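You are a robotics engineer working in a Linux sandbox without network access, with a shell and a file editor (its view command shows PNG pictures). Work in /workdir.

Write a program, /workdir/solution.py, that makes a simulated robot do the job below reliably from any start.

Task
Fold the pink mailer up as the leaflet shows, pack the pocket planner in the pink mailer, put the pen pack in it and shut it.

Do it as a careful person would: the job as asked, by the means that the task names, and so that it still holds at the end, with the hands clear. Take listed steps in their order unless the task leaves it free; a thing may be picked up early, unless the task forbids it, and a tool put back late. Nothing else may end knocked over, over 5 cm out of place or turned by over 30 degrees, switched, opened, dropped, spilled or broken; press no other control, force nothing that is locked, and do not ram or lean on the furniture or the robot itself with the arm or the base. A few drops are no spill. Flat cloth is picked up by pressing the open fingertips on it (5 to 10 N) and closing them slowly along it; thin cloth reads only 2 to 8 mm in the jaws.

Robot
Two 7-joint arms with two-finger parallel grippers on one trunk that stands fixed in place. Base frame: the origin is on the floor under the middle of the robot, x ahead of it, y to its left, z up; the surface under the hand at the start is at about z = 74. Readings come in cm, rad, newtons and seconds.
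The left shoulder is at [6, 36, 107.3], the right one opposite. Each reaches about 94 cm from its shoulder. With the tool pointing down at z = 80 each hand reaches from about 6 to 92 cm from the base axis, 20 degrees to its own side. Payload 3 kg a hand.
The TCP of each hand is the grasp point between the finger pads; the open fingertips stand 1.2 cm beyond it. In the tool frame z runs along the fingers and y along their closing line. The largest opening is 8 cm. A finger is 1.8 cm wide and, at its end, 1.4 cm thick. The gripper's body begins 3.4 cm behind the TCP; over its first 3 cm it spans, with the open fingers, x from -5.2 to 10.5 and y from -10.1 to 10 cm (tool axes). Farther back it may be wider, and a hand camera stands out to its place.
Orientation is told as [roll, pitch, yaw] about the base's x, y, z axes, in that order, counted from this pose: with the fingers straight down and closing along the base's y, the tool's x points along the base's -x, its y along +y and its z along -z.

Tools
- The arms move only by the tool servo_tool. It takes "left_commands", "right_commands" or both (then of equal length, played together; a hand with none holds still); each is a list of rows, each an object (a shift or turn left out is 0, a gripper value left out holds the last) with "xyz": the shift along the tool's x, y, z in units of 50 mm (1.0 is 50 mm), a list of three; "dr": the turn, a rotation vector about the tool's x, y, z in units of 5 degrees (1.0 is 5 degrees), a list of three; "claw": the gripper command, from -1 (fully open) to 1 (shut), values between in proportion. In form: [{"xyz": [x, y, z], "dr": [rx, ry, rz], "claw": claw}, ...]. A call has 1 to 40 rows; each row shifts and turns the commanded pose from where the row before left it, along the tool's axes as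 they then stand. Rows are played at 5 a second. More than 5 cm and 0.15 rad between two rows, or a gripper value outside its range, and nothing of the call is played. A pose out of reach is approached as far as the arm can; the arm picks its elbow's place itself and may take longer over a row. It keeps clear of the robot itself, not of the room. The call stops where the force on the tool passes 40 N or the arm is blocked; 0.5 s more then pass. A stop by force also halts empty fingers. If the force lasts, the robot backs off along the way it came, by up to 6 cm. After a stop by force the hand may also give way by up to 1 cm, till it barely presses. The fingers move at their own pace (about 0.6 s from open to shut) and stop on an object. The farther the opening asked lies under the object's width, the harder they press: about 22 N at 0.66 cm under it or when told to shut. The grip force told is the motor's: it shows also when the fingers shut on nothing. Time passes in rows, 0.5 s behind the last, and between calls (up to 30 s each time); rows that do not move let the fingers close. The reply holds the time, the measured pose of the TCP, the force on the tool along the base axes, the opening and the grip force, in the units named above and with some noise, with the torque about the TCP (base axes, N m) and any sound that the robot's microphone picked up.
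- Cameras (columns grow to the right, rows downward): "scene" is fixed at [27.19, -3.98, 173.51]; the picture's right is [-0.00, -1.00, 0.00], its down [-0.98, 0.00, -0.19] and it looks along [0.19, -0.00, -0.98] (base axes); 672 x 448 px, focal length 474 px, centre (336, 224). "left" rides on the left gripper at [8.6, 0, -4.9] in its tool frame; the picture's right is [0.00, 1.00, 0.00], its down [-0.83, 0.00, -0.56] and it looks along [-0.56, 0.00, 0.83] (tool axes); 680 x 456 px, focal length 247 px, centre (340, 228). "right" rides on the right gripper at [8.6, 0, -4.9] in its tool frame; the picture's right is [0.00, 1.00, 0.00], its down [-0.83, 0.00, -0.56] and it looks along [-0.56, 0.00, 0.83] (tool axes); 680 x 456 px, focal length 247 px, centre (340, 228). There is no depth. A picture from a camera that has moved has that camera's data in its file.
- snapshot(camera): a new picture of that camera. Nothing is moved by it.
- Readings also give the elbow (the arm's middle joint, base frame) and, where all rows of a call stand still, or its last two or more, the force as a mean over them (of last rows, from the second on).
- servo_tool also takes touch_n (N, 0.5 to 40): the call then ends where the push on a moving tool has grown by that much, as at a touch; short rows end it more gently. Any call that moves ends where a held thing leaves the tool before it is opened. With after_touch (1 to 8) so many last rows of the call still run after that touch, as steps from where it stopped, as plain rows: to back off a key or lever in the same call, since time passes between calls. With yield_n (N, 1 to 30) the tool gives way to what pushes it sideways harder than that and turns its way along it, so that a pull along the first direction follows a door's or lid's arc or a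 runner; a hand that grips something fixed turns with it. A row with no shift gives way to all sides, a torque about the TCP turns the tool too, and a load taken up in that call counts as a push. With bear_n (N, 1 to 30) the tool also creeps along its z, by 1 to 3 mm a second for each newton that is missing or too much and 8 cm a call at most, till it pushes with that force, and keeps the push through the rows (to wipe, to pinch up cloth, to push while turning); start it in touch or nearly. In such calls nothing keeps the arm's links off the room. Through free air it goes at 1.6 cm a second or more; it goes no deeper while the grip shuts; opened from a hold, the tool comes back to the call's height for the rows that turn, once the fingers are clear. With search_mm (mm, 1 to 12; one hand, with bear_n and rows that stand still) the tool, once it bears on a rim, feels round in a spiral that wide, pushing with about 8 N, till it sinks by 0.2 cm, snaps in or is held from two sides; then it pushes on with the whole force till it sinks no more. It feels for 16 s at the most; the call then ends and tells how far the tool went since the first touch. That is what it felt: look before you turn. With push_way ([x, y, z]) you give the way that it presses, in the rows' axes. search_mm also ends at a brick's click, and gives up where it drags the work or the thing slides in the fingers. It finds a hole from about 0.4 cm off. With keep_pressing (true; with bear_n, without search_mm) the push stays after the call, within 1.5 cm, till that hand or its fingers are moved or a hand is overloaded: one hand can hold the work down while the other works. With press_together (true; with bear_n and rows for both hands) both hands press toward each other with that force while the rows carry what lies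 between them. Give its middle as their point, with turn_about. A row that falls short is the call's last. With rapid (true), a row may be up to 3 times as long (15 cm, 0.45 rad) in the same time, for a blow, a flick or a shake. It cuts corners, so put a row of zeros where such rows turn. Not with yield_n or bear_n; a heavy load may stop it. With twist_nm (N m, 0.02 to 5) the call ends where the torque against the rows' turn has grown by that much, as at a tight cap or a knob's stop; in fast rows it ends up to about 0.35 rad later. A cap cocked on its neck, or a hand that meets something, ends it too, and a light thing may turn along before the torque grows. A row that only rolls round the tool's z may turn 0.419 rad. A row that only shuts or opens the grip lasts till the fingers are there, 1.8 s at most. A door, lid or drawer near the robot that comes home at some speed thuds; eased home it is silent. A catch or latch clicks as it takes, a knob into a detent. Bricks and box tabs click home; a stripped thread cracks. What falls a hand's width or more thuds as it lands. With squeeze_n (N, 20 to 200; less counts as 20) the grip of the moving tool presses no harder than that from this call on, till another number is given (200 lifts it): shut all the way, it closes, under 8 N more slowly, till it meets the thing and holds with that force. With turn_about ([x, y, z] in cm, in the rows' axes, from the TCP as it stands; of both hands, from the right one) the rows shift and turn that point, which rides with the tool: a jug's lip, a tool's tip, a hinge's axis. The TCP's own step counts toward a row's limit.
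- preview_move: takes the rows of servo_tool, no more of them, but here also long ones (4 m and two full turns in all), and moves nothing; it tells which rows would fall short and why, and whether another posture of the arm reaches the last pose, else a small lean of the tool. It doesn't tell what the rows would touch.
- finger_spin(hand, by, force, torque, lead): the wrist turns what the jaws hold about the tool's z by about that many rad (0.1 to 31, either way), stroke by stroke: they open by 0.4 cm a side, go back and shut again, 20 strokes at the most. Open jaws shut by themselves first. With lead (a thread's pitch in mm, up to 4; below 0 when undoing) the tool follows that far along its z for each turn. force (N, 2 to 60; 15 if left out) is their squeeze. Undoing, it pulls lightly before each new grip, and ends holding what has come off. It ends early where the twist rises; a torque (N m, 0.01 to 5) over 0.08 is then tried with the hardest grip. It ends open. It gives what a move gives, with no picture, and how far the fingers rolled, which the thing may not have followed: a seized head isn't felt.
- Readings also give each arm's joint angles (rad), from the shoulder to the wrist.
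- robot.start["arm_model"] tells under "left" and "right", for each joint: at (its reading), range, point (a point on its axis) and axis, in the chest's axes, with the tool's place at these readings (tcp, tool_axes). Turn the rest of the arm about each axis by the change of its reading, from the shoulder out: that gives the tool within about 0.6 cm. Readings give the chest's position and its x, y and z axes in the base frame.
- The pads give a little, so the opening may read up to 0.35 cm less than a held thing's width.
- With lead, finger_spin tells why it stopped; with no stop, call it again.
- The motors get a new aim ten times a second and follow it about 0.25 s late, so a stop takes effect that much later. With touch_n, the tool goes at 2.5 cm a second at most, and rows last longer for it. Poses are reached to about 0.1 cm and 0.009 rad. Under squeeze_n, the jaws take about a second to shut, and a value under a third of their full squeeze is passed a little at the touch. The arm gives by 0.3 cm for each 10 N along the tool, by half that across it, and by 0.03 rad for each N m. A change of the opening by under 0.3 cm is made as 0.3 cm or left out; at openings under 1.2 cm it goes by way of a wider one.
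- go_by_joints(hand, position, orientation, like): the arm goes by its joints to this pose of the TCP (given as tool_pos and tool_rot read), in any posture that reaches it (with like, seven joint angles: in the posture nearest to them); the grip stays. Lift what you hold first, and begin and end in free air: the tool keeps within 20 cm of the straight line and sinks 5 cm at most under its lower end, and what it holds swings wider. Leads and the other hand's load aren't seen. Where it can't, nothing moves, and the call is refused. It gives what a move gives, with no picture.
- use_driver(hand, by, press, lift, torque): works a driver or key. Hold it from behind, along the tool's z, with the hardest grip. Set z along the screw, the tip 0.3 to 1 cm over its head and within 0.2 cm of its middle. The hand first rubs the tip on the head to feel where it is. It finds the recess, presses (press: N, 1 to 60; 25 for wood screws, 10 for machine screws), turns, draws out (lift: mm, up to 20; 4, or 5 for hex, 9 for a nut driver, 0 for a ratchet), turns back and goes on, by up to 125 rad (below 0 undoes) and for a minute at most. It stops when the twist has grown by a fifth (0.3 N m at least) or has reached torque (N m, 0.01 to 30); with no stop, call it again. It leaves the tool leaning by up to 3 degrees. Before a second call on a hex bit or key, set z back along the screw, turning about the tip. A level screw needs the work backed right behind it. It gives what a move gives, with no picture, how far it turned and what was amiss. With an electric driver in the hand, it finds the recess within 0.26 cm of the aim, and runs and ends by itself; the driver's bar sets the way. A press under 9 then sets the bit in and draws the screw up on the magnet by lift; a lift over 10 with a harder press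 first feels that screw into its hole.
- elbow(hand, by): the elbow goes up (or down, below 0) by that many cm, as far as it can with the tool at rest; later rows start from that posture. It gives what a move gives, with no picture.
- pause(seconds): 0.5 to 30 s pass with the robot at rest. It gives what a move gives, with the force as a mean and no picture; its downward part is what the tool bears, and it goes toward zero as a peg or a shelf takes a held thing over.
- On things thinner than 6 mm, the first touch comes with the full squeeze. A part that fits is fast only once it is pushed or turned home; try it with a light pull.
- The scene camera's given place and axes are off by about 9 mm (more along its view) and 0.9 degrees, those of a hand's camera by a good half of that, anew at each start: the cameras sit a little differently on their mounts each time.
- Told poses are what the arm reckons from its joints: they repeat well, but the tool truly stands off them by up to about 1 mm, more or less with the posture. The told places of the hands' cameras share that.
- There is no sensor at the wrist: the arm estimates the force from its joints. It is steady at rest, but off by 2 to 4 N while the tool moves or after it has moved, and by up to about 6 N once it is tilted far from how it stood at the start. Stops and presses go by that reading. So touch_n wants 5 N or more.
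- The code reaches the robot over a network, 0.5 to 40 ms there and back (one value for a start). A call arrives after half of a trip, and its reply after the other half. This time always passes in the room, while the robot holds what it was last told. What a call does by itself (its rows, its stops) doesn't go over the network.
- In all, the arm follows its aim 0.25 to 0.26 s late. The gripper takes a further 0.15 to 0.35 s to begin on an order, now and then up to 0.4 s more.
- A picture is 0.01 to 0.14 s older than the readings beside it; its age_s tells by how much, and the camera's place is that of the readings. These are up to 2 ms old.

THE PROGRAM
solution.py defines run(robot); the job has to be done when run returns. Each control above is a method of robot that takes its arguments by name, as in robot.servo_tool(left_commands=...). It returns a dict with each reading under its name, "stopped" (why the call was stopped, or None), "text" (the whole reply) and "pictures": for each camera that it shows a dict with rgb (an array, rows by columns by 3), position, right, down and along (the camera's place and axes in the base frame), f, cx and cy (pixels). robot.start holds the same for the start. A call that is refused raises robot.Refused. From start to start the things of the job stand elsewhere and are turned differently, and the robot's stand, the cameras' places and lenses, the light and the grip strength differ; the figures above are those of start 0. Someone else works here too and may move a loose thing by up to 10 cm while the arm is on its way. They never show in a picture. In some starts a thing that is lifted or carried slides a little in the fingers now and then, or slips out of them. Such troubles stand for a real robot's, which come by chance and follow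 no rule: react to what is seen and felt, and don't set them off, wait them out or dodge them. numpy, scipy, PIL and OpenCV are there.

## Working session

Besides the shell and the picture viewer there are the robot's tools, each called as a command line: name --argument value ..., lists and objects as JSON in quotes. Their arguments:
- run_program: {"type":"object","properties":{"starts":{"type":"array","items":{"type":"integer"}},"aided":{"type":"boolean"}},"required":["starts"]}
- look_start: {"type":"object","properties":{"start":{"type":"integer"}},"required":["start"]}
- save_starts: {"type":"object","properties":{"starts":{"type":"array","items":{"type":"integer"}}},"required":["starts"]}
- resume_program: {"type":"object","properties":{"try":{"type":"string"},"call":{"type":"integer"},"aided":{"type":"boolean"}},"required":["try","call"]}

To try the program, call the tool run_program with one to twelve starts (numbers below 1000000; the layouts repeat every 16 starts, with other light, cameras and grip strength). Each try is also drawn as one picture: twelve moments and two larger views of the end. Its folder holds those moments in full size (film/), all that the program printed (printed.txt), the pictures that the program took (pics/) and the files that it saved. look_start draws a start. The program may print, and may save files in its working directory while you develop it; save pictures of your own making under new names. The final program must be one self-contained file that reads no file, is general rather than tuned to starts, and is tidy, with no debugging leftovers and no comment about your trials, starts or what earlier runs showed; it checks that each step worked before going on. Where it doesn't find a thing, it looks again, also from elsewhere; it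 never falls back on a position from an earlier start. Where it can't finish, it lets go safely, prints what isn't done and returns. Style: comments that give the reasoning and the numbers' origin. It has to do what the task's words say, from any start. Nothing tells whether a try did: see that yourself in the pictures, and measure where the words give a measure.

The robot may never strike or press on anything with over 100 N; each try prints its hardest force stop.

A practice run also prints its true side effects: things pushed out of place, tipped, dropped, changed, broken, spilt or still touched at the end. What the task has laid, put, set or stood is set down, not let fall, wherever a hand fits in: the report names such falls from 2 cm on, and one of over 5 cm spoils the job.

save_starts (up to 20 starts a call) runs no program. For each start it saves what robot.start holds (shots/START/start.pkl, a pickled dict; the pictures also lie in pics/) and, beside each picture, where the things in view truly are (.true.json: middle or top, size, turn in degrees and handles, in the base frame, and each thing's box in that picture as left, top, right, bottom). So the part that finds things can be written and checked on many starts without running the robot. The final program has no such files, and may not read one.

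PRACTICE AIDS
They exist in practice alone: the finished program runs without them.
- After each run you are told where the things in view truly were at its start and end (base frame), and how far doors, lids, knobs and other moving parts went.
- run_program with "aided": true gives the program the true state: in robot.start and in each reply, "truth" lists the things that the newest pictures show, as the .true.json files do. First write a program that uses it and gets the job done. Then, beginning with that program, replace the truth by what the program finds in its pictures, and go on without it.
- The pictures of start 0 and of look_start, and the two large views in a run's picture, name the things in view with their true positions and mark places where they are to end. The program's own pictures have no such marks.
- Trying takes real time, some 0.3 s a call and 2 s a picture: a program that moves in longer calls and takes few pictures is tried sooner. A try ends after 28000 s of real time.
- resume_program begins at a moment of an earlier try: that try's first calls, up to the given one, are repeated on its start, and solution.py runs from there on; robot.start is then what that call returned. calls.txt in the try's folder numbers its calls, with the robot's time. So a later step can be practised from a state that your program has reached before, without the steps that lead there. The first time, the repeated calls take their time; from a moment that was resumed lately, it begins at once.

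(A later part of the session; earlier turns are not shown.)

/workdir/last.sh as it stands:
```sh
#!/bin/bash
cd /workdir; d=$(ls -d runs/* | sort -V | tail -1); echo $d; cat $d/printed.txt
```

resume_program --try "038_start1" --call 37 --aided true

```text
start 1: the program ran to its end; ended at 201 s after 38 calls; force stops 0; side effects: order box front is still touched; picture: runs/044_start1/film.png
truly, at the start (base frame, cm): pink mailer middle [54.0, 7.7, 74.1], turned 6.0 degrees; pocket planner middle [54.4, -24.8, 75.2], turned -108.0 degrees; pink mailer inside top [54.0, 8.1, 74.3], turned 6.0 degrees; pen pack middle [63.6, -28.1, 75.2], turned -113.0 degrees; pink mailer back wall middle [53.1, 16.1, 74.1], turned to -0.0 degrees (shut 90.0, open 0.0); pink mailer lid middle [52.2, 24.2, 74.1], turned to -0.0 degrees (shut 90.0, open 0.0); pink mailer left back ear middle [42.3, 14.7, 74.1], turned to 0.0 degrees (shut 90.0, open 0.0); pink mailer right back ear middle [63.9, 17.1, 74.1], turned to 0.0 degrees (shut 90.0, open 0.0); pink mailer left lid wing middle [42.4, 23.2, 74.1], turned to 0.0 degrees (shut 90.0, open 0.0); pink mailer right lid wing middle [62.0, 25.3, 74.1], turned to 0.0 degrees (shut 90.0, open 0.0); pink mailer left outer wall middle [42.3, 6.4, 74.1], turned to -0.0 degrees (shut 90.0, open 0.0); pink mailer tuck flap middle [51.3, 32.0, 74.1], turned to -0.0 degrees (shut 90.0, open 0.0); pink mailer right outer wall middle [65.8, 9.1, 74.1], turned to -0.0 degrees (shut 90.0, open 0.0); pink mailer left wall top middle [39.0, 6.1, 74.1], turned to 0.0 degrees (shut 90.0, open 0.0); pink mailer front wall middle [54.9, -0.5, 74.1], turned to 0.0 degrees (shut 90.0, open 0.0); pink mailer right wall top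 middle [69.0, 9.4, 74.1], turned to 0.0 degrees (shut 90.0, open 0.0)
truly, at the end (base frame, cm): pink mailer middle [55.0, 14.7, 74.1], turned 90.0 degrees; pink mailer inside top [54.6, 14.7, 74.3], turned 90.0 degrees; pink mailer right inner wall middle [55.0, 24.9, 81.0], turned to 62.5 degrees (shut 90.0, open 0.0); pink mailer left front ear middle [60.4, 3.8, 77.0], turned to 0.0 degrees (shut 90.0, open 0.0); pink mailer front wall middle [60.4, 14.7, 77.1], turned to 89.4 degrees (shut 90.0, open 0.0); pink mailer right wall top middle [55.1, 27.3, 79.1], turned to 34.2 degrees (shut 90.0, open 0.0); pink mailer right back ear middle [51.0, 23.4, 77.5], turned to 85.8 degrees (shut 90.0, open 0.0); pink mailer right front ear middle [58.1, 23.1, 77.0], turned to 92.5 degrees (shut 90.0, open 0.0); pink mailer right lid wing middle [46.2, 24.6, 84.8], turned to -1.4 degrees (shut 90.0, open 0.0); pink mailer right outer wall middle [55.0, 25.4, 76.4], turned to 50.5 degrees (shut 90.0, open 0.0); pink mailer left outer wall middle [54.9, 2.9, 74.2], turned to 0.5 degrees (shut 90.0, open 0.0); pink mailer left wall top middle [54.9, -0.4, 74.2], turned to 1.2 degrees (shut 90.0, open 0.0); pink mailer lid middle [46.2, 14.8, 84.8], turned to -0.1 degrees (shut 90.0, open 0.0); pink mailer left back ear middle [48.7, 3.9, 76.8], turned to 0.1 degrees (shut 90.0, open 0.0); pink mailer back wall middle [48.7, 14.7, 77.0], turned to 72.4 degrees (shut 90.0, open 0.0); pink mailer left inner wall middle [54.9, -3.6, 74.4], turned to 1.3 degrees (shut 90.0, open 0.0)
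truly, parts that move: pink mailer back wall turns from 90 (shut) to 0 (open) degrees: -0 at the start, -0 to 137.2 on the way, 72.4 at the end; pink mailer lid turns from 90 (shut) to 0 (open) degrees: -0 at the start, -1.4 to 2.3 on the way, -0.1 at the end; pink mailer left back ear turns from 90 (shut) to 0 (open) degrees: 0 at the start, 0 to 0.1 on the way, 0.1 at the end; pink mailer right back ear turns from 90 (shut) to 0 (open) degrees: 0 at the start, -0.5 to 155.4 on the way, 85.8 at the end; pink mailer left lid wing turns from 90 (shut) to 0 (open) degrees: 0 at the start, 0 to 0.6 on the way, 0.5 at the end; pink mailer right lid wing turns from 90 (shut) to 0 (open) degrees: 0 at the start, -1.4 to 0.3 on the way, -1.4 at the end; pink mailer left outer wall turns from 90 (shut) to 0 (open) degrees: -0 at the start, -0 to 2.4 on the way, 0.5 at the end; pink mailer tuck flap turns from 90 (shut) to 0 (open) degrees: -0 at the start, -0 to 1.2 on the way, 1.2 at the end
4 L[10.1 -3.0 2.6] F[0 -1 0] g7.96 R[-5.0 -5.5 3.5] F[-1 -0 -1] g0.27 M[-0.1 -0.0 0.2] 0 t0 F=89 B=71 rf=160 rb=89
fe back #26 L[15.8 -2.5 9.6] F[0 -2 0] g7.98 R[-5.0 -5.5 3.5] F[0 -0 -1] g0.27 M[-0.1 -0.0 0.2] 0 t0 F=89 B=71 rf=92 rb=89
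rolled #28 L[24.4 -0.1 9.3] F[0 -1 -2] g0.00 R[-5.7 -5.4 4.7] F[0 0 -0] g0.27 M[-0.4 -0.0 2.0] 0 t8 F=88 B=71 rf=92 lO=2 lT=3 lI=2
under #29 L[21.0 -0.1 2.1] F[-0 -0 -2] g0.00 R[-5.7 -5.4 4.7] F[-0 1 -0] g0.27 M[-0.4 -0.0 2.0] 0 t8 F=88 B=71 rf=92 rb=89 lO=2 lT=3 lI=2
raised #30 L[10.4 -0.0 10.5] F[1 2 -1] g0.00 R[-5.2 -5.4 3.4] F[-1 1 0] g0.27 M[-0.3 -0.0 0.1] 0 t0 F=90 B=71 rf=92 rb=89 rO=83 rT=6 rI=5
level #31 L[8.8 -0.0 6.7] F[-0 -1 2] g7.10 R[-5.2 -5.4 3.4] F[-1 1 2] g0.27 M[-0.3 0.1 0.1] 0 t0 F=89 B=71 rf=92 rb=100 rO=90 rT=68 rI=18
30 #32 L[7.6 -0.1 4.5] F[-1 -2 2] g6.34 R[-5.2 -5.4 3.4] F[-1 1 2] g0.27 M[-0.3 0.1 0.1] 0 t0 F=89 B=71 rf=93 rb=97 rO=90 rT=50 rI=73
60 #33 L[7.7 -0.0 3.6] F[-6 3 11] g3.70 R[-5.0 -5.4 3.4] F[3 -0 0] g0.27 M[-0.1 0.1 0.1] 0 t0 F=89 B=71 rf=92 rb=89 rO=89 rT=45 rI=99
near #34 L[7.8 -0.1 3.4] F[-13 0 8] g2.48 R[-4.9 -5.3 3.4] F[6 -0 1] g0.29 M[0.1 0.1 0.1] -1 t0 F=89 B=71 rf=92 rb=89 rO=89 rT=39 rI=111
pinch #35 L[8.0 -0.0 3.5] F[-11 0 7] g2.46 R[-4.8 -5.2 3.4] F[8 -0 1] g0.29 M[0.3 0.2 0.1] -1 t0 F=89 B=72 rf=92 rb=89 rO=90 rT=38 rI=112
dict_keys(['stopped', 'text', 'time_s', 'left_tool_pos', 'left_tool_rot', 'left_wrist_force', 'left_mean force', 'left_torque', 'left_finger_gap', 'left_grip_force', 'left_joint angles', 'left_elbow', 'right_tool_pos', 'right_tool_rot', 'right_wrist_force', 'right_mean force', 'right_torque', 'right_finger_gap', 'right_grip_force', 'right_joint angles', 'right_elbow', "left joints allow a turn about the tool's z of", 'chest position', 'chest axes', 'truth', 'pictures']) ip_force: 27.0
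right_joint angles: [-1.89, -1.005, 2.417, 1.614, 1.408, 0.86, -1.763]
right_elbow: [20.61, -9.18, 119.0]
left joints allow a turn about the tool's z of: [1.571, -5.061]
chest position: [-0.03, -0.0, 107.28]
chest axes: [[1.0, 0.0, 0.0002], [0.0, 1.0, 0.0001], [-0.0002, -0.0001, 1.0]]
open #36 L[7.5 -0.0 3.6] F[-4 -0 2] g3.07 R[-5.1 -5.4 3.4] F[3 1 1] g0.29 M[-0.1 0.1 0.1] -1 t0 F=89 B=72 rf=92 rb=89 rO=89 rT=38 rI=106
up #37 L[8.4 -0.0 10.1] F[0 -0 -0] g2.98 R[-5.2 -5.4 3.4] F[1 1 2] g0.27 M[-0.3 -0.0 0.1] 0 t0 F=89 rf=92 rb=86 rO=50 rT=34 rI=62
end #38 L[8.4 -0.0 10.1] F[0 -0 -0] g2.98 R[-5.2 -5.4 3.4] F[1 1 2] g0.27 M[-0.3 -0.0 0.1] 0 t0 F=89 rf=92 rb=86 rO=50 rT=34 rI=62
```

```bash
cd /workdir; ./last.sh | head -14
```

```text
runs/044_start1
pinch #3 L[5.0 -6.1 2.7] F[1 -0 6] g0.27 R[3.0 25.0 15.0] F[2 0 0] g6.01 M[0.0 -0.1 0.2] -0 t0 F=75
95 #6 L[5.1 5.6 13.5] F[3 -2 12] g0.27 R[0.9 20.8 0.7] F[3 3 21] g6.01 M[0.0 5.7 5.5] -0 t95 F=-20 B=95
free #7 L[5.0 5.7 13.5] F[1 -1 11] g0.27 R[1.2 44.9 14.2] F[0 -1 -1] g6.01 M[0.0 5.8 5.5] -0 t95 F=-20 B=95
137 #8 L[5.0 14.9 9.3] F[-2 2 8] g0.27 R[1.2 44.9 14.2] F[-0 0 -1] g6.01 M[0.0 8.8 3.9] -0 t140 F=-6 B=137 L=2 rO=-2
back #10 L[5.0 -5.3 2.8] F[1 -1 5] g0.27 R[1.1 44.9 14.2] F[-0 -0 -1] g6.01 M[0.0 0.0 0.1] -0 t0 F=89 B=69
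carried #11 L[4.9 -5.4 2.9] F[0 -0 5] g0.27 R[-37.5 7.0 14.2] F[0 -0 -1] g6.01 M[-0.0 0.1 0.1] 0 t0 F=89 B=69
handed #15 L[17.7 -4.9 14.9] F[-1 0 0] g2.48 R[-5.0 -5.5 3.5] F[1 1 -0] g0.27 M[-0.1 -0.0 0.2] 0 t0 F=89 B=70
fork #16 L[12.1 6.4 3.2] F[1 2 -1] g3.97 R[-5.0 -5.5 3.5] F[1 0 0] g0.27 M[-0.1 -0.0 0.2] 0 t0 F=89 B=70
be1 #17 L[7.1 2.6 3.2] F[1 -1 1] g3.99 R[-5.1 -5.4 3.5] F[-3 -0 0] g0.29 M[-0.3 0.2 0.2] 1 t0 F=89 B=83 rb=93
be1 back #18 L[13.7 2.5 9.5] F[-1 -0 -2] g3.97 R[-5.0 -5.5 3.5] F[-0 -1 0] g0.27 M[-0.1 -0.0 0.2] 0 t0 F=89 B=78 rb=46
be2 #20 L[10.2 3.6 2.6] F[0 -0 -1] g7.96 R[-5.0 -5.4 3.5] F[-1 1 -0] g0.27 M[-0.2 0.1 0.2] 0 t0 F=89 B=73 rb=155
be back #22 L[15.8 3.2 9.6] F[-0 0 -0] g7.98 R[-5.0 -5.4 3.5] F[0 0 -0] g0.27 M[-0.1 -0.0 0.2] 0 t0 F=89 B=70 rb=90
fe #24 L[10.1 -3.0 2.6] F[0 -1 0] g7.96 R[-5.0 -5.5 3.5] F[-1 -0 -1] g0.27 M[-0.1 -0.0 0.2] 0 t0 F=89 B=71 rf=160 rb=89
```

```bash
cd /workdir; ls; cat lib.py
```

```text
e1.py
e10.py
e11.py
e12.py
e13.py
e14.py
e15.py
e16.py
e17.py
e18.py
e19.py
e2.py
e3.py
e4.py
e5.py
e6.py
e7.py
e8.py
e9.py
fit2.py
fit3.py
fit4.py
fitmeet.py
g1.py
g2.py
g3.py
kin.py
last.sh
lib.py
lib0.py
lib1.py
meet2.pkl
mysim.py
pics
runs
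s1.pkl
s2.pkl
s3.pkl
shots
solution.py
st1.py
st2.py
st3.py
start0
t1.py
t2.py
t3.py
t4.py
t5.py
t6.py
v
import numpy as np, cv2, pickle
from scipy.spatial.transform import Rotation as Rot
np.set_printoptions(precision=2, suppress=True, linewidth=200)
R0 = np.diag([-1., 1., -1.])
def Rx(d): return Rot.from_euler('x', d, degrees=True).as_matrix()
def Ry(d): return Rot.from_euler('y', d, degrees=True).as_matrix()
def Rz(d): return Rot.from_euler('z', d, degrees=True).as_matrix()
def V(*a): return np.array(a, float)
def sd(a): return np.sin(np.radians(a))
def cd(a): return np.cos(np.radians(a))
def wrap(a): return (a + 180) % 360 - 180
def span(a, b, step): return np.linspace(a, b, int(np.ceil(abs(b - a) / step - 1e-9)) + 1)
CAM = V(8.6, 0, -4.9)
TIP = 1.23
H = ('left', 'right')
SH = {'front wall': 'F', 'back wall': 'B', 'lid': 'L', 'tuck flap': 'T', 'left front ear': 'lf', 'right front ear': 'rf', 'left back ear': 'lb', 'right back ear': 'rb',
      'left outer wall': 'lO', 'left wall top': 'lT', 'left inner wall': 'lI', 'right outer wall': 'rO', 'right wall top': 'rT', 'right inner wall': 'rI', 'left lid wing': 'lW', 'right lid wing': 'rW'}
def ori(az, lean=0, lean_az=None):
    """camera (tool x) toward azimuth az; the hand leans by lean toward azimuth lean_az"""
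    if lean_az is None: lean_az = az
    return Rz(lean_az) @ Ry(lean) @ Rz(-lean_az) @ Rz(az - 180) @ R0
def azimuth(v): return np.degrees(np.arctan2(v[1], v[0]))
def easy_az(h, p):
    side = 1 if h == 'left' else -1
    return 180 - 50 * side + 1.3 * azimuth(p - V(6, 36 * side, 0))
def twist(h, p, R): return wrap(azimuth(R[:, 0]) - easy_az(h, p))
class Fail(Exception): pass
class Frame:
    def __init__(s, o, M): s.o = np.array(o, float); s.M = M
    def sub(s, o=(0, 0, 0), turn=0): return Frame(s.pt(o), s.M @ Rz(turn))
    def mirror(s, side): return Frame(s.o, s.M @ np.diag([side, 1., 1.]))
    def pt(s, p): return s.o + s.M @ np.array(p, float)
    def local(s, p): return s.M.T @ (np.array(p, float) - s.o)
    def __call__(s, p, R, gap=None, pt=(0, 0, 0)):
        """waypoint that puts the tool point pt (from the tip centre) at p"""
        tcp = s.pt(np.array(p, float) - R @ (np.array(pt, float) + V(0, 0, TIP)))
        return (tcp, s.M @ R @ np.diag([1, np.sign(np.linalg.det(s.M)), 1]), gap)
class Bot:
    def __init__(s, robot):
        s.r = robot; s.last = robot.start; s.cmd = {}; s.n = 0; s.T = {}; s.F = Frame((0, 0, 74), np.eye(3))
        for h in H: s.sync(h)
        s.read()
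    def read(s): s.T = {x['name']: x for x in (s.last.get('truth') or [])}
    def frame(s):
        m = s.T['pink mailer']; yaw = m['yaw']
        P = [(t['pivot'], n) for n, t in s.T.items() if 'axis' in t and n[12:] in ('front wall', 'back wall', 'left outer wall', 'right outer wall')]
        if P:
            es = [wrap(np.degrees(np.arctan2(s.T[n]['axis'][1], s.T[n]['axis'][0])) - yaw + 45) % 90 - 45 for p, n in P]
            yaw += np.clip(np.mean(es), -.5, .5)
        s.F = Frame((m['centre'][0], m['centre'][1], 74), Rz(yaw)); s.yaw = yaw
        return s.F
    def sync(s, h): s.cmd[h] = s.pose(h)
    def pose(s, h): return np.array(s.last[h + '_tool_pos'], float), Rot.from_euler('xyz', s.last[h + '_tool_rot']).as_matrix() @ R0
    def tip(s, h):
        p, R = s.pose(h); return p + TIP * R[:, 2]
    def force(s, h): return np.array(s.last[h + '_wrist_force'])
    def go(s, moves, step=4.0, turn=0.13, say=None, hold=0, ok=False, **kw):
        W = {h: list(w) for h, w in moves.items()}
        K = max(len(w) for w in W.values())
        for h in W: W[h] += [W[h][-1]] * (K - len(W[h]))
        rows = {h: [] for h in W}; ends = {h: [] for h in W}; cur = {h: s.cmd[h] for h in W}
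        for k in range(K):
            rv = {h: Rot.from_matrix(cur[h][1].T @ W[h][k][1]).as_rotvec() for h in W}
            n = max(1, int(np.ceil(max(max(np.linalg.norm(W[h][k][0] - cur[h][0]) / step, np.linalg.norm(rv[h]) / turn) for h in W) - 1e-6)))
            for h in W:
                p, R = cur[h]; d = (W[h][k][0] - p) / n
                for i in range(n):
                    row = {'xyz': list(R.T @ d / 5), 'dr': list(np.degrees(rv[h] / n) / 5)}
                    if W[h][k][2] is not None: row['claw'] = float(1 - W[h][k][2] / 4)
                    rows[h].append(row); R = R @ Rot.from_rotvec(rv[h] / n).as_matrix(); p = p + d
                    ends[h].append((p, R))
                cur[h] = (p, R)
        for h in W:
            rows[h] += [{}] * hold; ends[h] += [ends[h][-1]] * hold
        N = len(rows[h]); notes = []
        for i in range(0, N, 40):
            s.last = s.r.servo_tool(**{h + '_commands': rows[h][i:i + 40] for h in W}, **kw); s.n += 1
            for h in W: s.cmd[h] = ends[h][min(N, i + 40) - 1]
            notes += [l for l in s.last['text'].split('\n') if l and not any(k in l.split(':')[0] for k in ('time_s', 'tool_pos', 'tool_rot', 'wrist_force', 'mean force', 'torque', 'finger_gap', 'grip_force', 'joint angles', 'elbow', 'chest', 'joints allow', 'stops so far', 'stopped in'))]
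            if s.last['stopped']:
                notes.append('STOP ' + s.last['stopped'][:100])
                for h in W: s.sync(h)
                break
            if 'out of reach' in s.last['text']:
                for h in W: s.sync(h)
                break
        if notes: print('  NOTE', s.n, *notes)
        s.read()
        if say is not None: s.say(say)
        if not ok and 'touch_n' not in kw and (s.last['stopped'] or 'out of reach' in s.last['text']): s.say('FAIL'); print([s.last[h + '_joint angles'] for h in H]); raise Fail
        return s.last
    def travel(s, moves, **kw):
        """free-air move that turns each wrist the way its last joint allows"""
        out = {}
        for h, way in moves.items():
            (p0, Ra), (p1, Rb, gap) = s.cmd[h], way[0]
            a0, a1 = (easy_az(h, p) + twist(h, p, R) for p, R in ((p0, Ra), (p1, Rb)))
            Ra, Rb = Rz(-a0) @ Ra, Rz(-a1) @ Rb; rv = Rot.from_matrix(Ra.T @ Rb).as_rotvec()
            out[h] = [(p0 + (p1 - p0) * t, Rz(a0 + (a1 - a0) * t) @ Ra @ Rot.from_rotvec(rv * t).as_matrix(), gap) for t in (1 / 3, 2 / 3)] + list(way)
        return s.go(out, **kw)
    def pause(s, t): s.last = s.r.pause(seconds=t); s.n += 1; s.read()
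    def ang(s): return {SH[n[12:]]: t['now'] for n, t in s.T.items() if n[12:] in SH}
    def say(s, txt=''):
        m = s.T.get('pink mailer'); a = s.ang(); f = lambda v, d=1: '[' + ' '.join('%.*f' % (d, x) for x in v) + ']'
        print('%s #%d' % (txt, s.n), *['%s%s F%s g%.2f' % (h[0].upper(), f(s.F.local(s.tip(h))), f(s.F.M.T @ s.force(h), 0), s.last[h + '_finger_gap']) for h in H],
              '' if not m else 'M%s %.0f t%s' % (f(s.F.local(m['centre'])), wrap(m['yaw'] - s.yaw), m['tilt']), ' '.join('%s=%.0f' % (k, a[k]) for k in SH.values() if k in a and abs(a[k]) > 1.5))
    def snap(s, c, name=None):
        s.last = dict(s.last, **s.r.snapshot(camera=c)); s.n += 1; s.read()
        p = s.last['pictures'][c]
        if name: pickle.dump(dict(p, truth=s.T), open(name + '.pkl', 'wb'))
        return p
    def overview(s, c=None):
        if c is None: c = s.frame().pt((0, 5, 0))
        s.travel({'left': [(V(*c[:2], 74) + V(2, 0, 28), Ry(30) @ R0, 8)], 'right': [(V(45, -30, 105), R0, 8)]})
        s.snap('left'); return s.frame()
BOARD = .29
FRONT = V(-.9, 0, 0)     # fingertip edge on the side away from the camera
def blend(keys, step):
    out = []
    for a, c in zip(keys, keys[1:]):
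        a, c = V(*a), V(*c)
        out += [a + (c - a) * t for t in span(0, 1, step / max(step, np.abs(c - a).max()))[1:]]
    return out
def run(robot):
    try: main(Bot(robot))
    except Fail: pass
```

```bash
cd /workdir; cat st1.py st2.py st3.py; cat e18.py
```

```text
def press(b, h, F, p, az, lean, gap, force=20, lean_az=None, high=8):
    R = ori(az, lean, lean_az); p = V(p[0], p[1], BOARD + .9 * abs(sd(lean)))
    b.go({h: [F(p + V(0, 0, high), R, gap), F(p + V(0, 0, .8), R)]})
    b.go({h: [F(p - V(0, 0, force / 25), R)]}, step=.4)
def release(b, h, up=8):
    p, R = b.cmd[h]
    b.go({h: [(p + V(0, 0, 1.5), R, None), (p + V(0, 0, up), R, None)]}, step=2)
def lift_edge(b, h, E, r, lean=12, bite=.4, top=55, say=None):
    """E: origin on the hinge, the panel reaches out along -y to r. Ends with the panel at 50 degrees on the finger."""
    g = 6.5; w = g / 2 + .7
    A = V(-.9, -w, 0); B = V(-.9, w, 0)
    def P(x, a, rr): return V(x, -rr * cd(a), rr * sd(a))
    def Q(lean, roll, yaw): return Rz(yaw) @ Ry(-roll) @ ori(-90, lean)
    def finger(pt): 
        p, R = b.pose(h); return E.local(p + R @ (pt + V(0, 0, TIP)))
    R = Q(-lean, -4, 6); rr = r - bite; out = P(w, 0, r + .6)
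    b.go({h: [E(out + V(0, 0, 3), R, g, A), E(out + V(0, 0, .5), R, g, A)]})
    b.go({h: [E(out + V(0, 0, -.1), R, g, A), E(P(w, 0, rr) + V(0, 0, -.05), R, g, A)]}, step=.25, say=say)
    b.go({h: [E(P(w, 8 * t, rr), Q(-lean, -4 + 5 * t, 6), g, A) for t in (.25, .5, .75, 1)]}, say=say)
    at = finger(A); sag = V(0, 0, rr * sd(8) - at[2])
    edge = np.hypot(at[1], at[2]) - .18
    if say is not None: print(' edge %.2f' % (edge - r), end='')
    a1 = np.degrees(.95 / r); roll = 4
    rr = edge - bite + .1
    b.go({h: [E(P(w, a1, rr) + sag, Q(-lean, roll, y), g, A) for y in (6, 3, 1, -1)]}, say=say)
    way = []
    for a in span(a1, top, 2.5):
        u = np.interp(a, [30, 50], [1, 0])
        way.append(E(P(-w, a, rr - .15 + np.interp(a, [25, 45], [0, bite - .1])) + sag * u, Q(np.interp(a, [20, 55], [-lean, 40]), roll * u, np.interp(a, [a1, a1 + 6], [-2, -6]) * u), g, B - V(0, 0, .55)))
    b.go({h: way}, turn=.09, say=say)
def wall_way(E, a0, a1, r=4.8):
    way = []
    for a in span(a0, a1, 5):
        way.append(E(V(0, -r * cd(a) - .15 * sd(a), .15 + r * sd(a) - .15 * cd(a)), ori(-90, 40), None, FRONT))
    return way
def cage(b, F, yaw0, site, turn, end=None, z=.12, step=.7):
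    """One stroke. site: where the pivot is turned; returns the turn made"""
    pivot = V(0, 4.5, 0); best = None
    for s in (1, -1):
        P = [V(-s * 14.6, -7.2, 0), V(s * 8.85, 22.7, 0)]
        for L, R in (P, P[::-1]):
            psi = wrap(yaw0 + np.degrees(np.arctan2(*(L - R)[1::-1])) - 90)
            if not -68 <= psi <= 45: continue
            t = np.clip(psi + turn, -68, 45) - psi
            score = abs(t) - .05 * abs(psi + t + 10)
            if best is None or score > best[0]: best = (score, t, L, R)
    _, t, L, R = best
    def at(p, a): G = Frame((p[0], p[1], 74), Rz(yaw0 + a)); return G.sub(-pivot)
    az = {h: min((0, 180), key=lambda a: max(abs(twist(h, *G(q, ori(a))[:2])) for G in (F, at(site, t / 2), at(site, t)))) for h, q in (('left', L), ('right', R))}
    def both(Gs, z, out=0): return {h: [G(q + out * np.sign(q) + V(0, 0, z), ori(az[h]), 0) for G in Gs] for h, q in (('left', L), ('right', R))}
    b.travel(both([F], 12)); b.go(both([F], .8)); b.go(both([F], z), step=.4, say='down')
    b.go(both([at(site, 0)], z), step=step, ok=True, say='slid')
    Gs = [at(site, a) for a in span(0, t, 5)]
    if end is not None and abs(t - turn) < 1: Gs.append(at(end, t))
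    b.go(both(Gs, z), step=step, ok=True, say='turned')
    b.go(both(Gs[-1:], .4, 1), step=.5); b.go(both(Gs[-1:], 12, 1))
    return t
def front_wall(b, F):
    E = F.sub((0, -5.4, 0))
    b.travel({'left': [F((0, -20, 15), ori(-90))], 'right': [F((0, 10, 15), ori(90))]})
    press(b, 'right', F, (0, 2.5), 90, 22, 6, 25)
    b.snap('left')
    for i in range(4):
        lift_edge(b, 'left', E, 5.75); b.say('lift')
        if b.ang()['F'] > 30: break
        b.go({'left': [E((0, -7, 6), ori(-90))]})
    b.go({'left': wall_way(E, 60, 125)}, say='over')
    b.pause(3)
    b.go({'left': wall_way(E, 120, 65) + [E((0, -6, 9), ori(-90, 20))]}, say='front')
    release(b, 'right')
def swing(G, B, A, short=0, gap=None, out=0):
    K = Frame(G.pt((0, 5.4, .145)), G.M @ Rx(-B)).sub((0, short - 5.4, -.145))
    return grip(K, gap, out, A, 13, 2.5)
def back_wall(b, F, A0=75):
    G = F.mirror(-1)
    b.travel({'right': [F((3, 25, 15), ori(90))], 'left': [swing(G, 0, A0, 0, 4, 8)]})
    b.go({'left': [swing(G, 0, A0, 0, 4)]})
    b.go({'left': [swing(G, 0, A0, 0, 0)]}, hold=3, say='pinch')
    press(b, 'right', F, (1, 20.7), 90, 25, 6, 22)
    K = [(0, A0, 0), (10, 75, .3), (25, 70, .35), (45, 45, .3), (65, 10, .25), (95, -20, .25)]
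    b.go({'left': [swing(G, *q) for q in blend(K, 5)]}, say='95')
    b.go({'right': [F((1, 21.5, 3), ori(90, 25)), F((1, 45, 14), ori(90, 20))]}, say='free')
    b.go({'left': [swing(G, *q) for q in blend([(95, -20, .25), (115, -10, .3), (137, -5, .35)], 5)]}, say='137')
    b.pause(8)
    b.go({'left': [swing(G, *q) for q in blend([(137, -5, .35), (100, 0, .1), (80, 15, 0), (40, 55, 0), (0, 90, 0)], 5)]}, say='back')
def carry(b, h, F, to, yaw):
    p, R = b.cmd[h]; K = Frame((*to, 74), Rz(yaw)); yaw0 = azimuth(F.M[:, 0]); turn = wrap(yaw - yaw0); way = []
    for t in span(0, 1, .2):
        N = Frame(F.o + (K.o - F.o) * t, Rz(yaw0 + turn * t))
        way.append((N.pt(F.local(p) + V(0, 0, .4)), N.M @ F.M.T @ R, None))
    b.go({h: way + [(K.pt(F.local(p)), way[-1][1], None)]}, step=2.5)
    b.F = K; b.yaw = yaw; b.say('carried')
    return K
def handover(b, to, G):
    """hand 'to' takes the front wall on the -x side of G; the other lets go"""
    other = H[to == 'left']
    b.travel({to: [grip(G, 2.5, 16), grip(G, 2.5)]})
    b.go({to: [grip(G, 0)]}, hold=2)
    p, R = b.cmd[other]
    b.go({other: [(p, R, 2.5)]}, hold=1)
    b.go({other: [(p - 6 * R[:, 2], R, None), (G.pt((18, -5, 16)), R, None)]}, say='handed')
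def grip(G, gap=None, out=0, wall=90, lean=25, z=3.25):
    """holder on the front wall, on the -x side of G"""
    W = Frame(G.pt((-5, -5.4, .145)), G.M @ Rx(90 - wall)); R = ori(180, lean)
    return W(V(0, 0, z) - out * R[:, 2], R, gap)
INNER = V(0, 4.7, 0)
def ear_way(G, s, y0, a0, a1, lean=0, r=3.7, z=2.6, up=0):
    """s = -1: front ear, +1: back ear"""
    way = []
    for e in span(a0, a1, 7.5):
        u, n = V(cd(e), -s * sd(e), 0), V(-sd(e), -s * cd(e), 0)
        way.append(G(V(8.48, y0, z + up) + r * u - (.145 + .7 * abs(sd(e)) + .9 * abs(cd(e))) * n, ori(-90, lean), 8, INNER))
    return way
def front_ear(b, h, G, top=160):
    b.travel({h: ear_way(G, -1, -5.4, -15, -15, up=10) + ear_way(G, -1, -5.4, -15, -15)})
    b.go({h: ear_way(G, -1, -5.4, -15, top)}, say='fe')
    b.pause(4)
    b.go({h: ear_way(G, -1, -5.4, top, 65) + ear_way(G, -1, -5.4, 65, 65, up=7)}, say='fe back')
def back_ear(b, h, G, top=160):
    def fork(e, out=0, side=0):
        R = ori(-.6 * e, np.interp(e, [25, 65], [35, 17])); u, n = V(cd(e), -sd(e), 0), V(-sd(e), -cd(e), 0)
        return G(V(8.48, 6.4, 3.2) + 3.6 * u + side * n - out * R[:, 2], R, 4)
    b.travel({h: [fork(0, 12), fork(0)]}, say='fork')
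    b.go({h: [fork(e, 0, 1.85) for e in span(0, 85, 7)]}, say='be1')
    b.go({h: [fork(e, 0, 1.85) for e in span(80, 50, 7)] + [fork(45), fork(45, 7)]}, say='be1 back')
    b.go({h: ear_way(G, 1, 6.3, 25, 25, 20, 4, up=6)}, hold=2)
    b.go({h: ear_way(G, 1, 6.3, 25, 25, 20, 4) + ear_way(G, 1, 6.1, 30, top, 20)}, say='be2')
    b.pause(4)
    b.go({h: ear_way(G, 1, 6.1, top, 65, 20) + ear_way(G, 1, 6.1, 65, 65, 20, up=7)}, say='be back')
def chain(O, phi, r):
    """point r along the inner wall's outer face"""
    d = lambda a: V(cd(a), 0, sd(a))
    return V(8.82, 0, .145) + 5.9 * d(O) + .67 * d(O + phi / 2) + r * d(O + phi) + .145 * d(O + phi - 90)
def side_wall(b, ho, h, G, far=14.7):
    def rolled(a): return Frame(G.pt((-far, 0, 0)), G.M @ Ry(-a)).sub((far, 0, 0))
    def finger(K, p, lean, gap, edge): return K(p, ori(-90, lean, 0), gap, V(0, gap / 2 + 1.4 * edge, 0))
    K = rolled(8); e = G.local(K.pt((21.07, 0, 0)))
    b.go({ho: [grip(K)], h: [finger(G, e + V(2.5, 0, 5), 35, 0, 1)]}, say='rolled')
    b.go({h: [finger(G, e + V(1.5, 0, -2.2), 35, 0, 1), finger(G, e + V(-.9, 0, -2.2), 35, 0, 1)]}, step=1, say='under')
    Q = blend([(8, 5, 0), (4, 25, 8), (0, 50, 20), (0, 75, 35)], 5)
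    b.go({ho: [grip(rolled(a)) for a, O, phi in Q], h: [finger(rolled(a), chain(O, phi, 4.4), np.interp(O, [40, 75], [35, 10]), 0, 1) for a, O, phi in Q]}, say='raised')
    b.go({h: [finger(G, chain(O, phi, 4.4), lean, gap, 1) for O, phi, lean, gap in blend([(75, 35, 10, 0), (90, 50, 0, 6), (90, 90, 0, 7)], 5)]}, say='level')
    way = []
    for beta in span(0, 60, 7.5):
        p = chain(90, 90 + beta, np.interp(beta, [0, 30, 60], [3.4, 4.2, 3.7]))
        way.append(finger(G, p, 0, np.interp(beta, [0, 45, 60], [7, 10.3 - p[0], 9.8 - p[0]]) if beta > 0 else 7, 0))
    b.go({h: way[:5]}, step=.5, say='30'); b.go({h: way[5:]}, step=.5, say='60')
    b.go({h: [G((x, 0, z), ori(-90), g) for x, z, g in blend([(7.9, 2.8, 3.6), (8.4, 3, 1.3)], .5)]}, say='near')
    b.go({h: [G((8.48, 0, 3.1), ori(-90), 0)]}, hold=3, say='pinch'); print(b.last.keys(), b.last['text'][-300:])
    b.go({h: [G((8.48, 0, 3.1), ori(-90), 3)]}, hold=3, say='open')
    b.go({h: [G((8.48, 0, 10), ori(-90), 3)]}, say='up')
def main(b):
    F = b.frame()
    back_wall(b, F)
    F = carry(b, 'left', F, (55, 15), 90); G = F.mirror(1)
    handover(b, 'right', G)
    back_ear(b, 'left', G); front_ear(b, 'left', G); b.snap('left')
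    side_wall(b, 'right', 'left', G)
    b.snap('left'); b.say('end')
```

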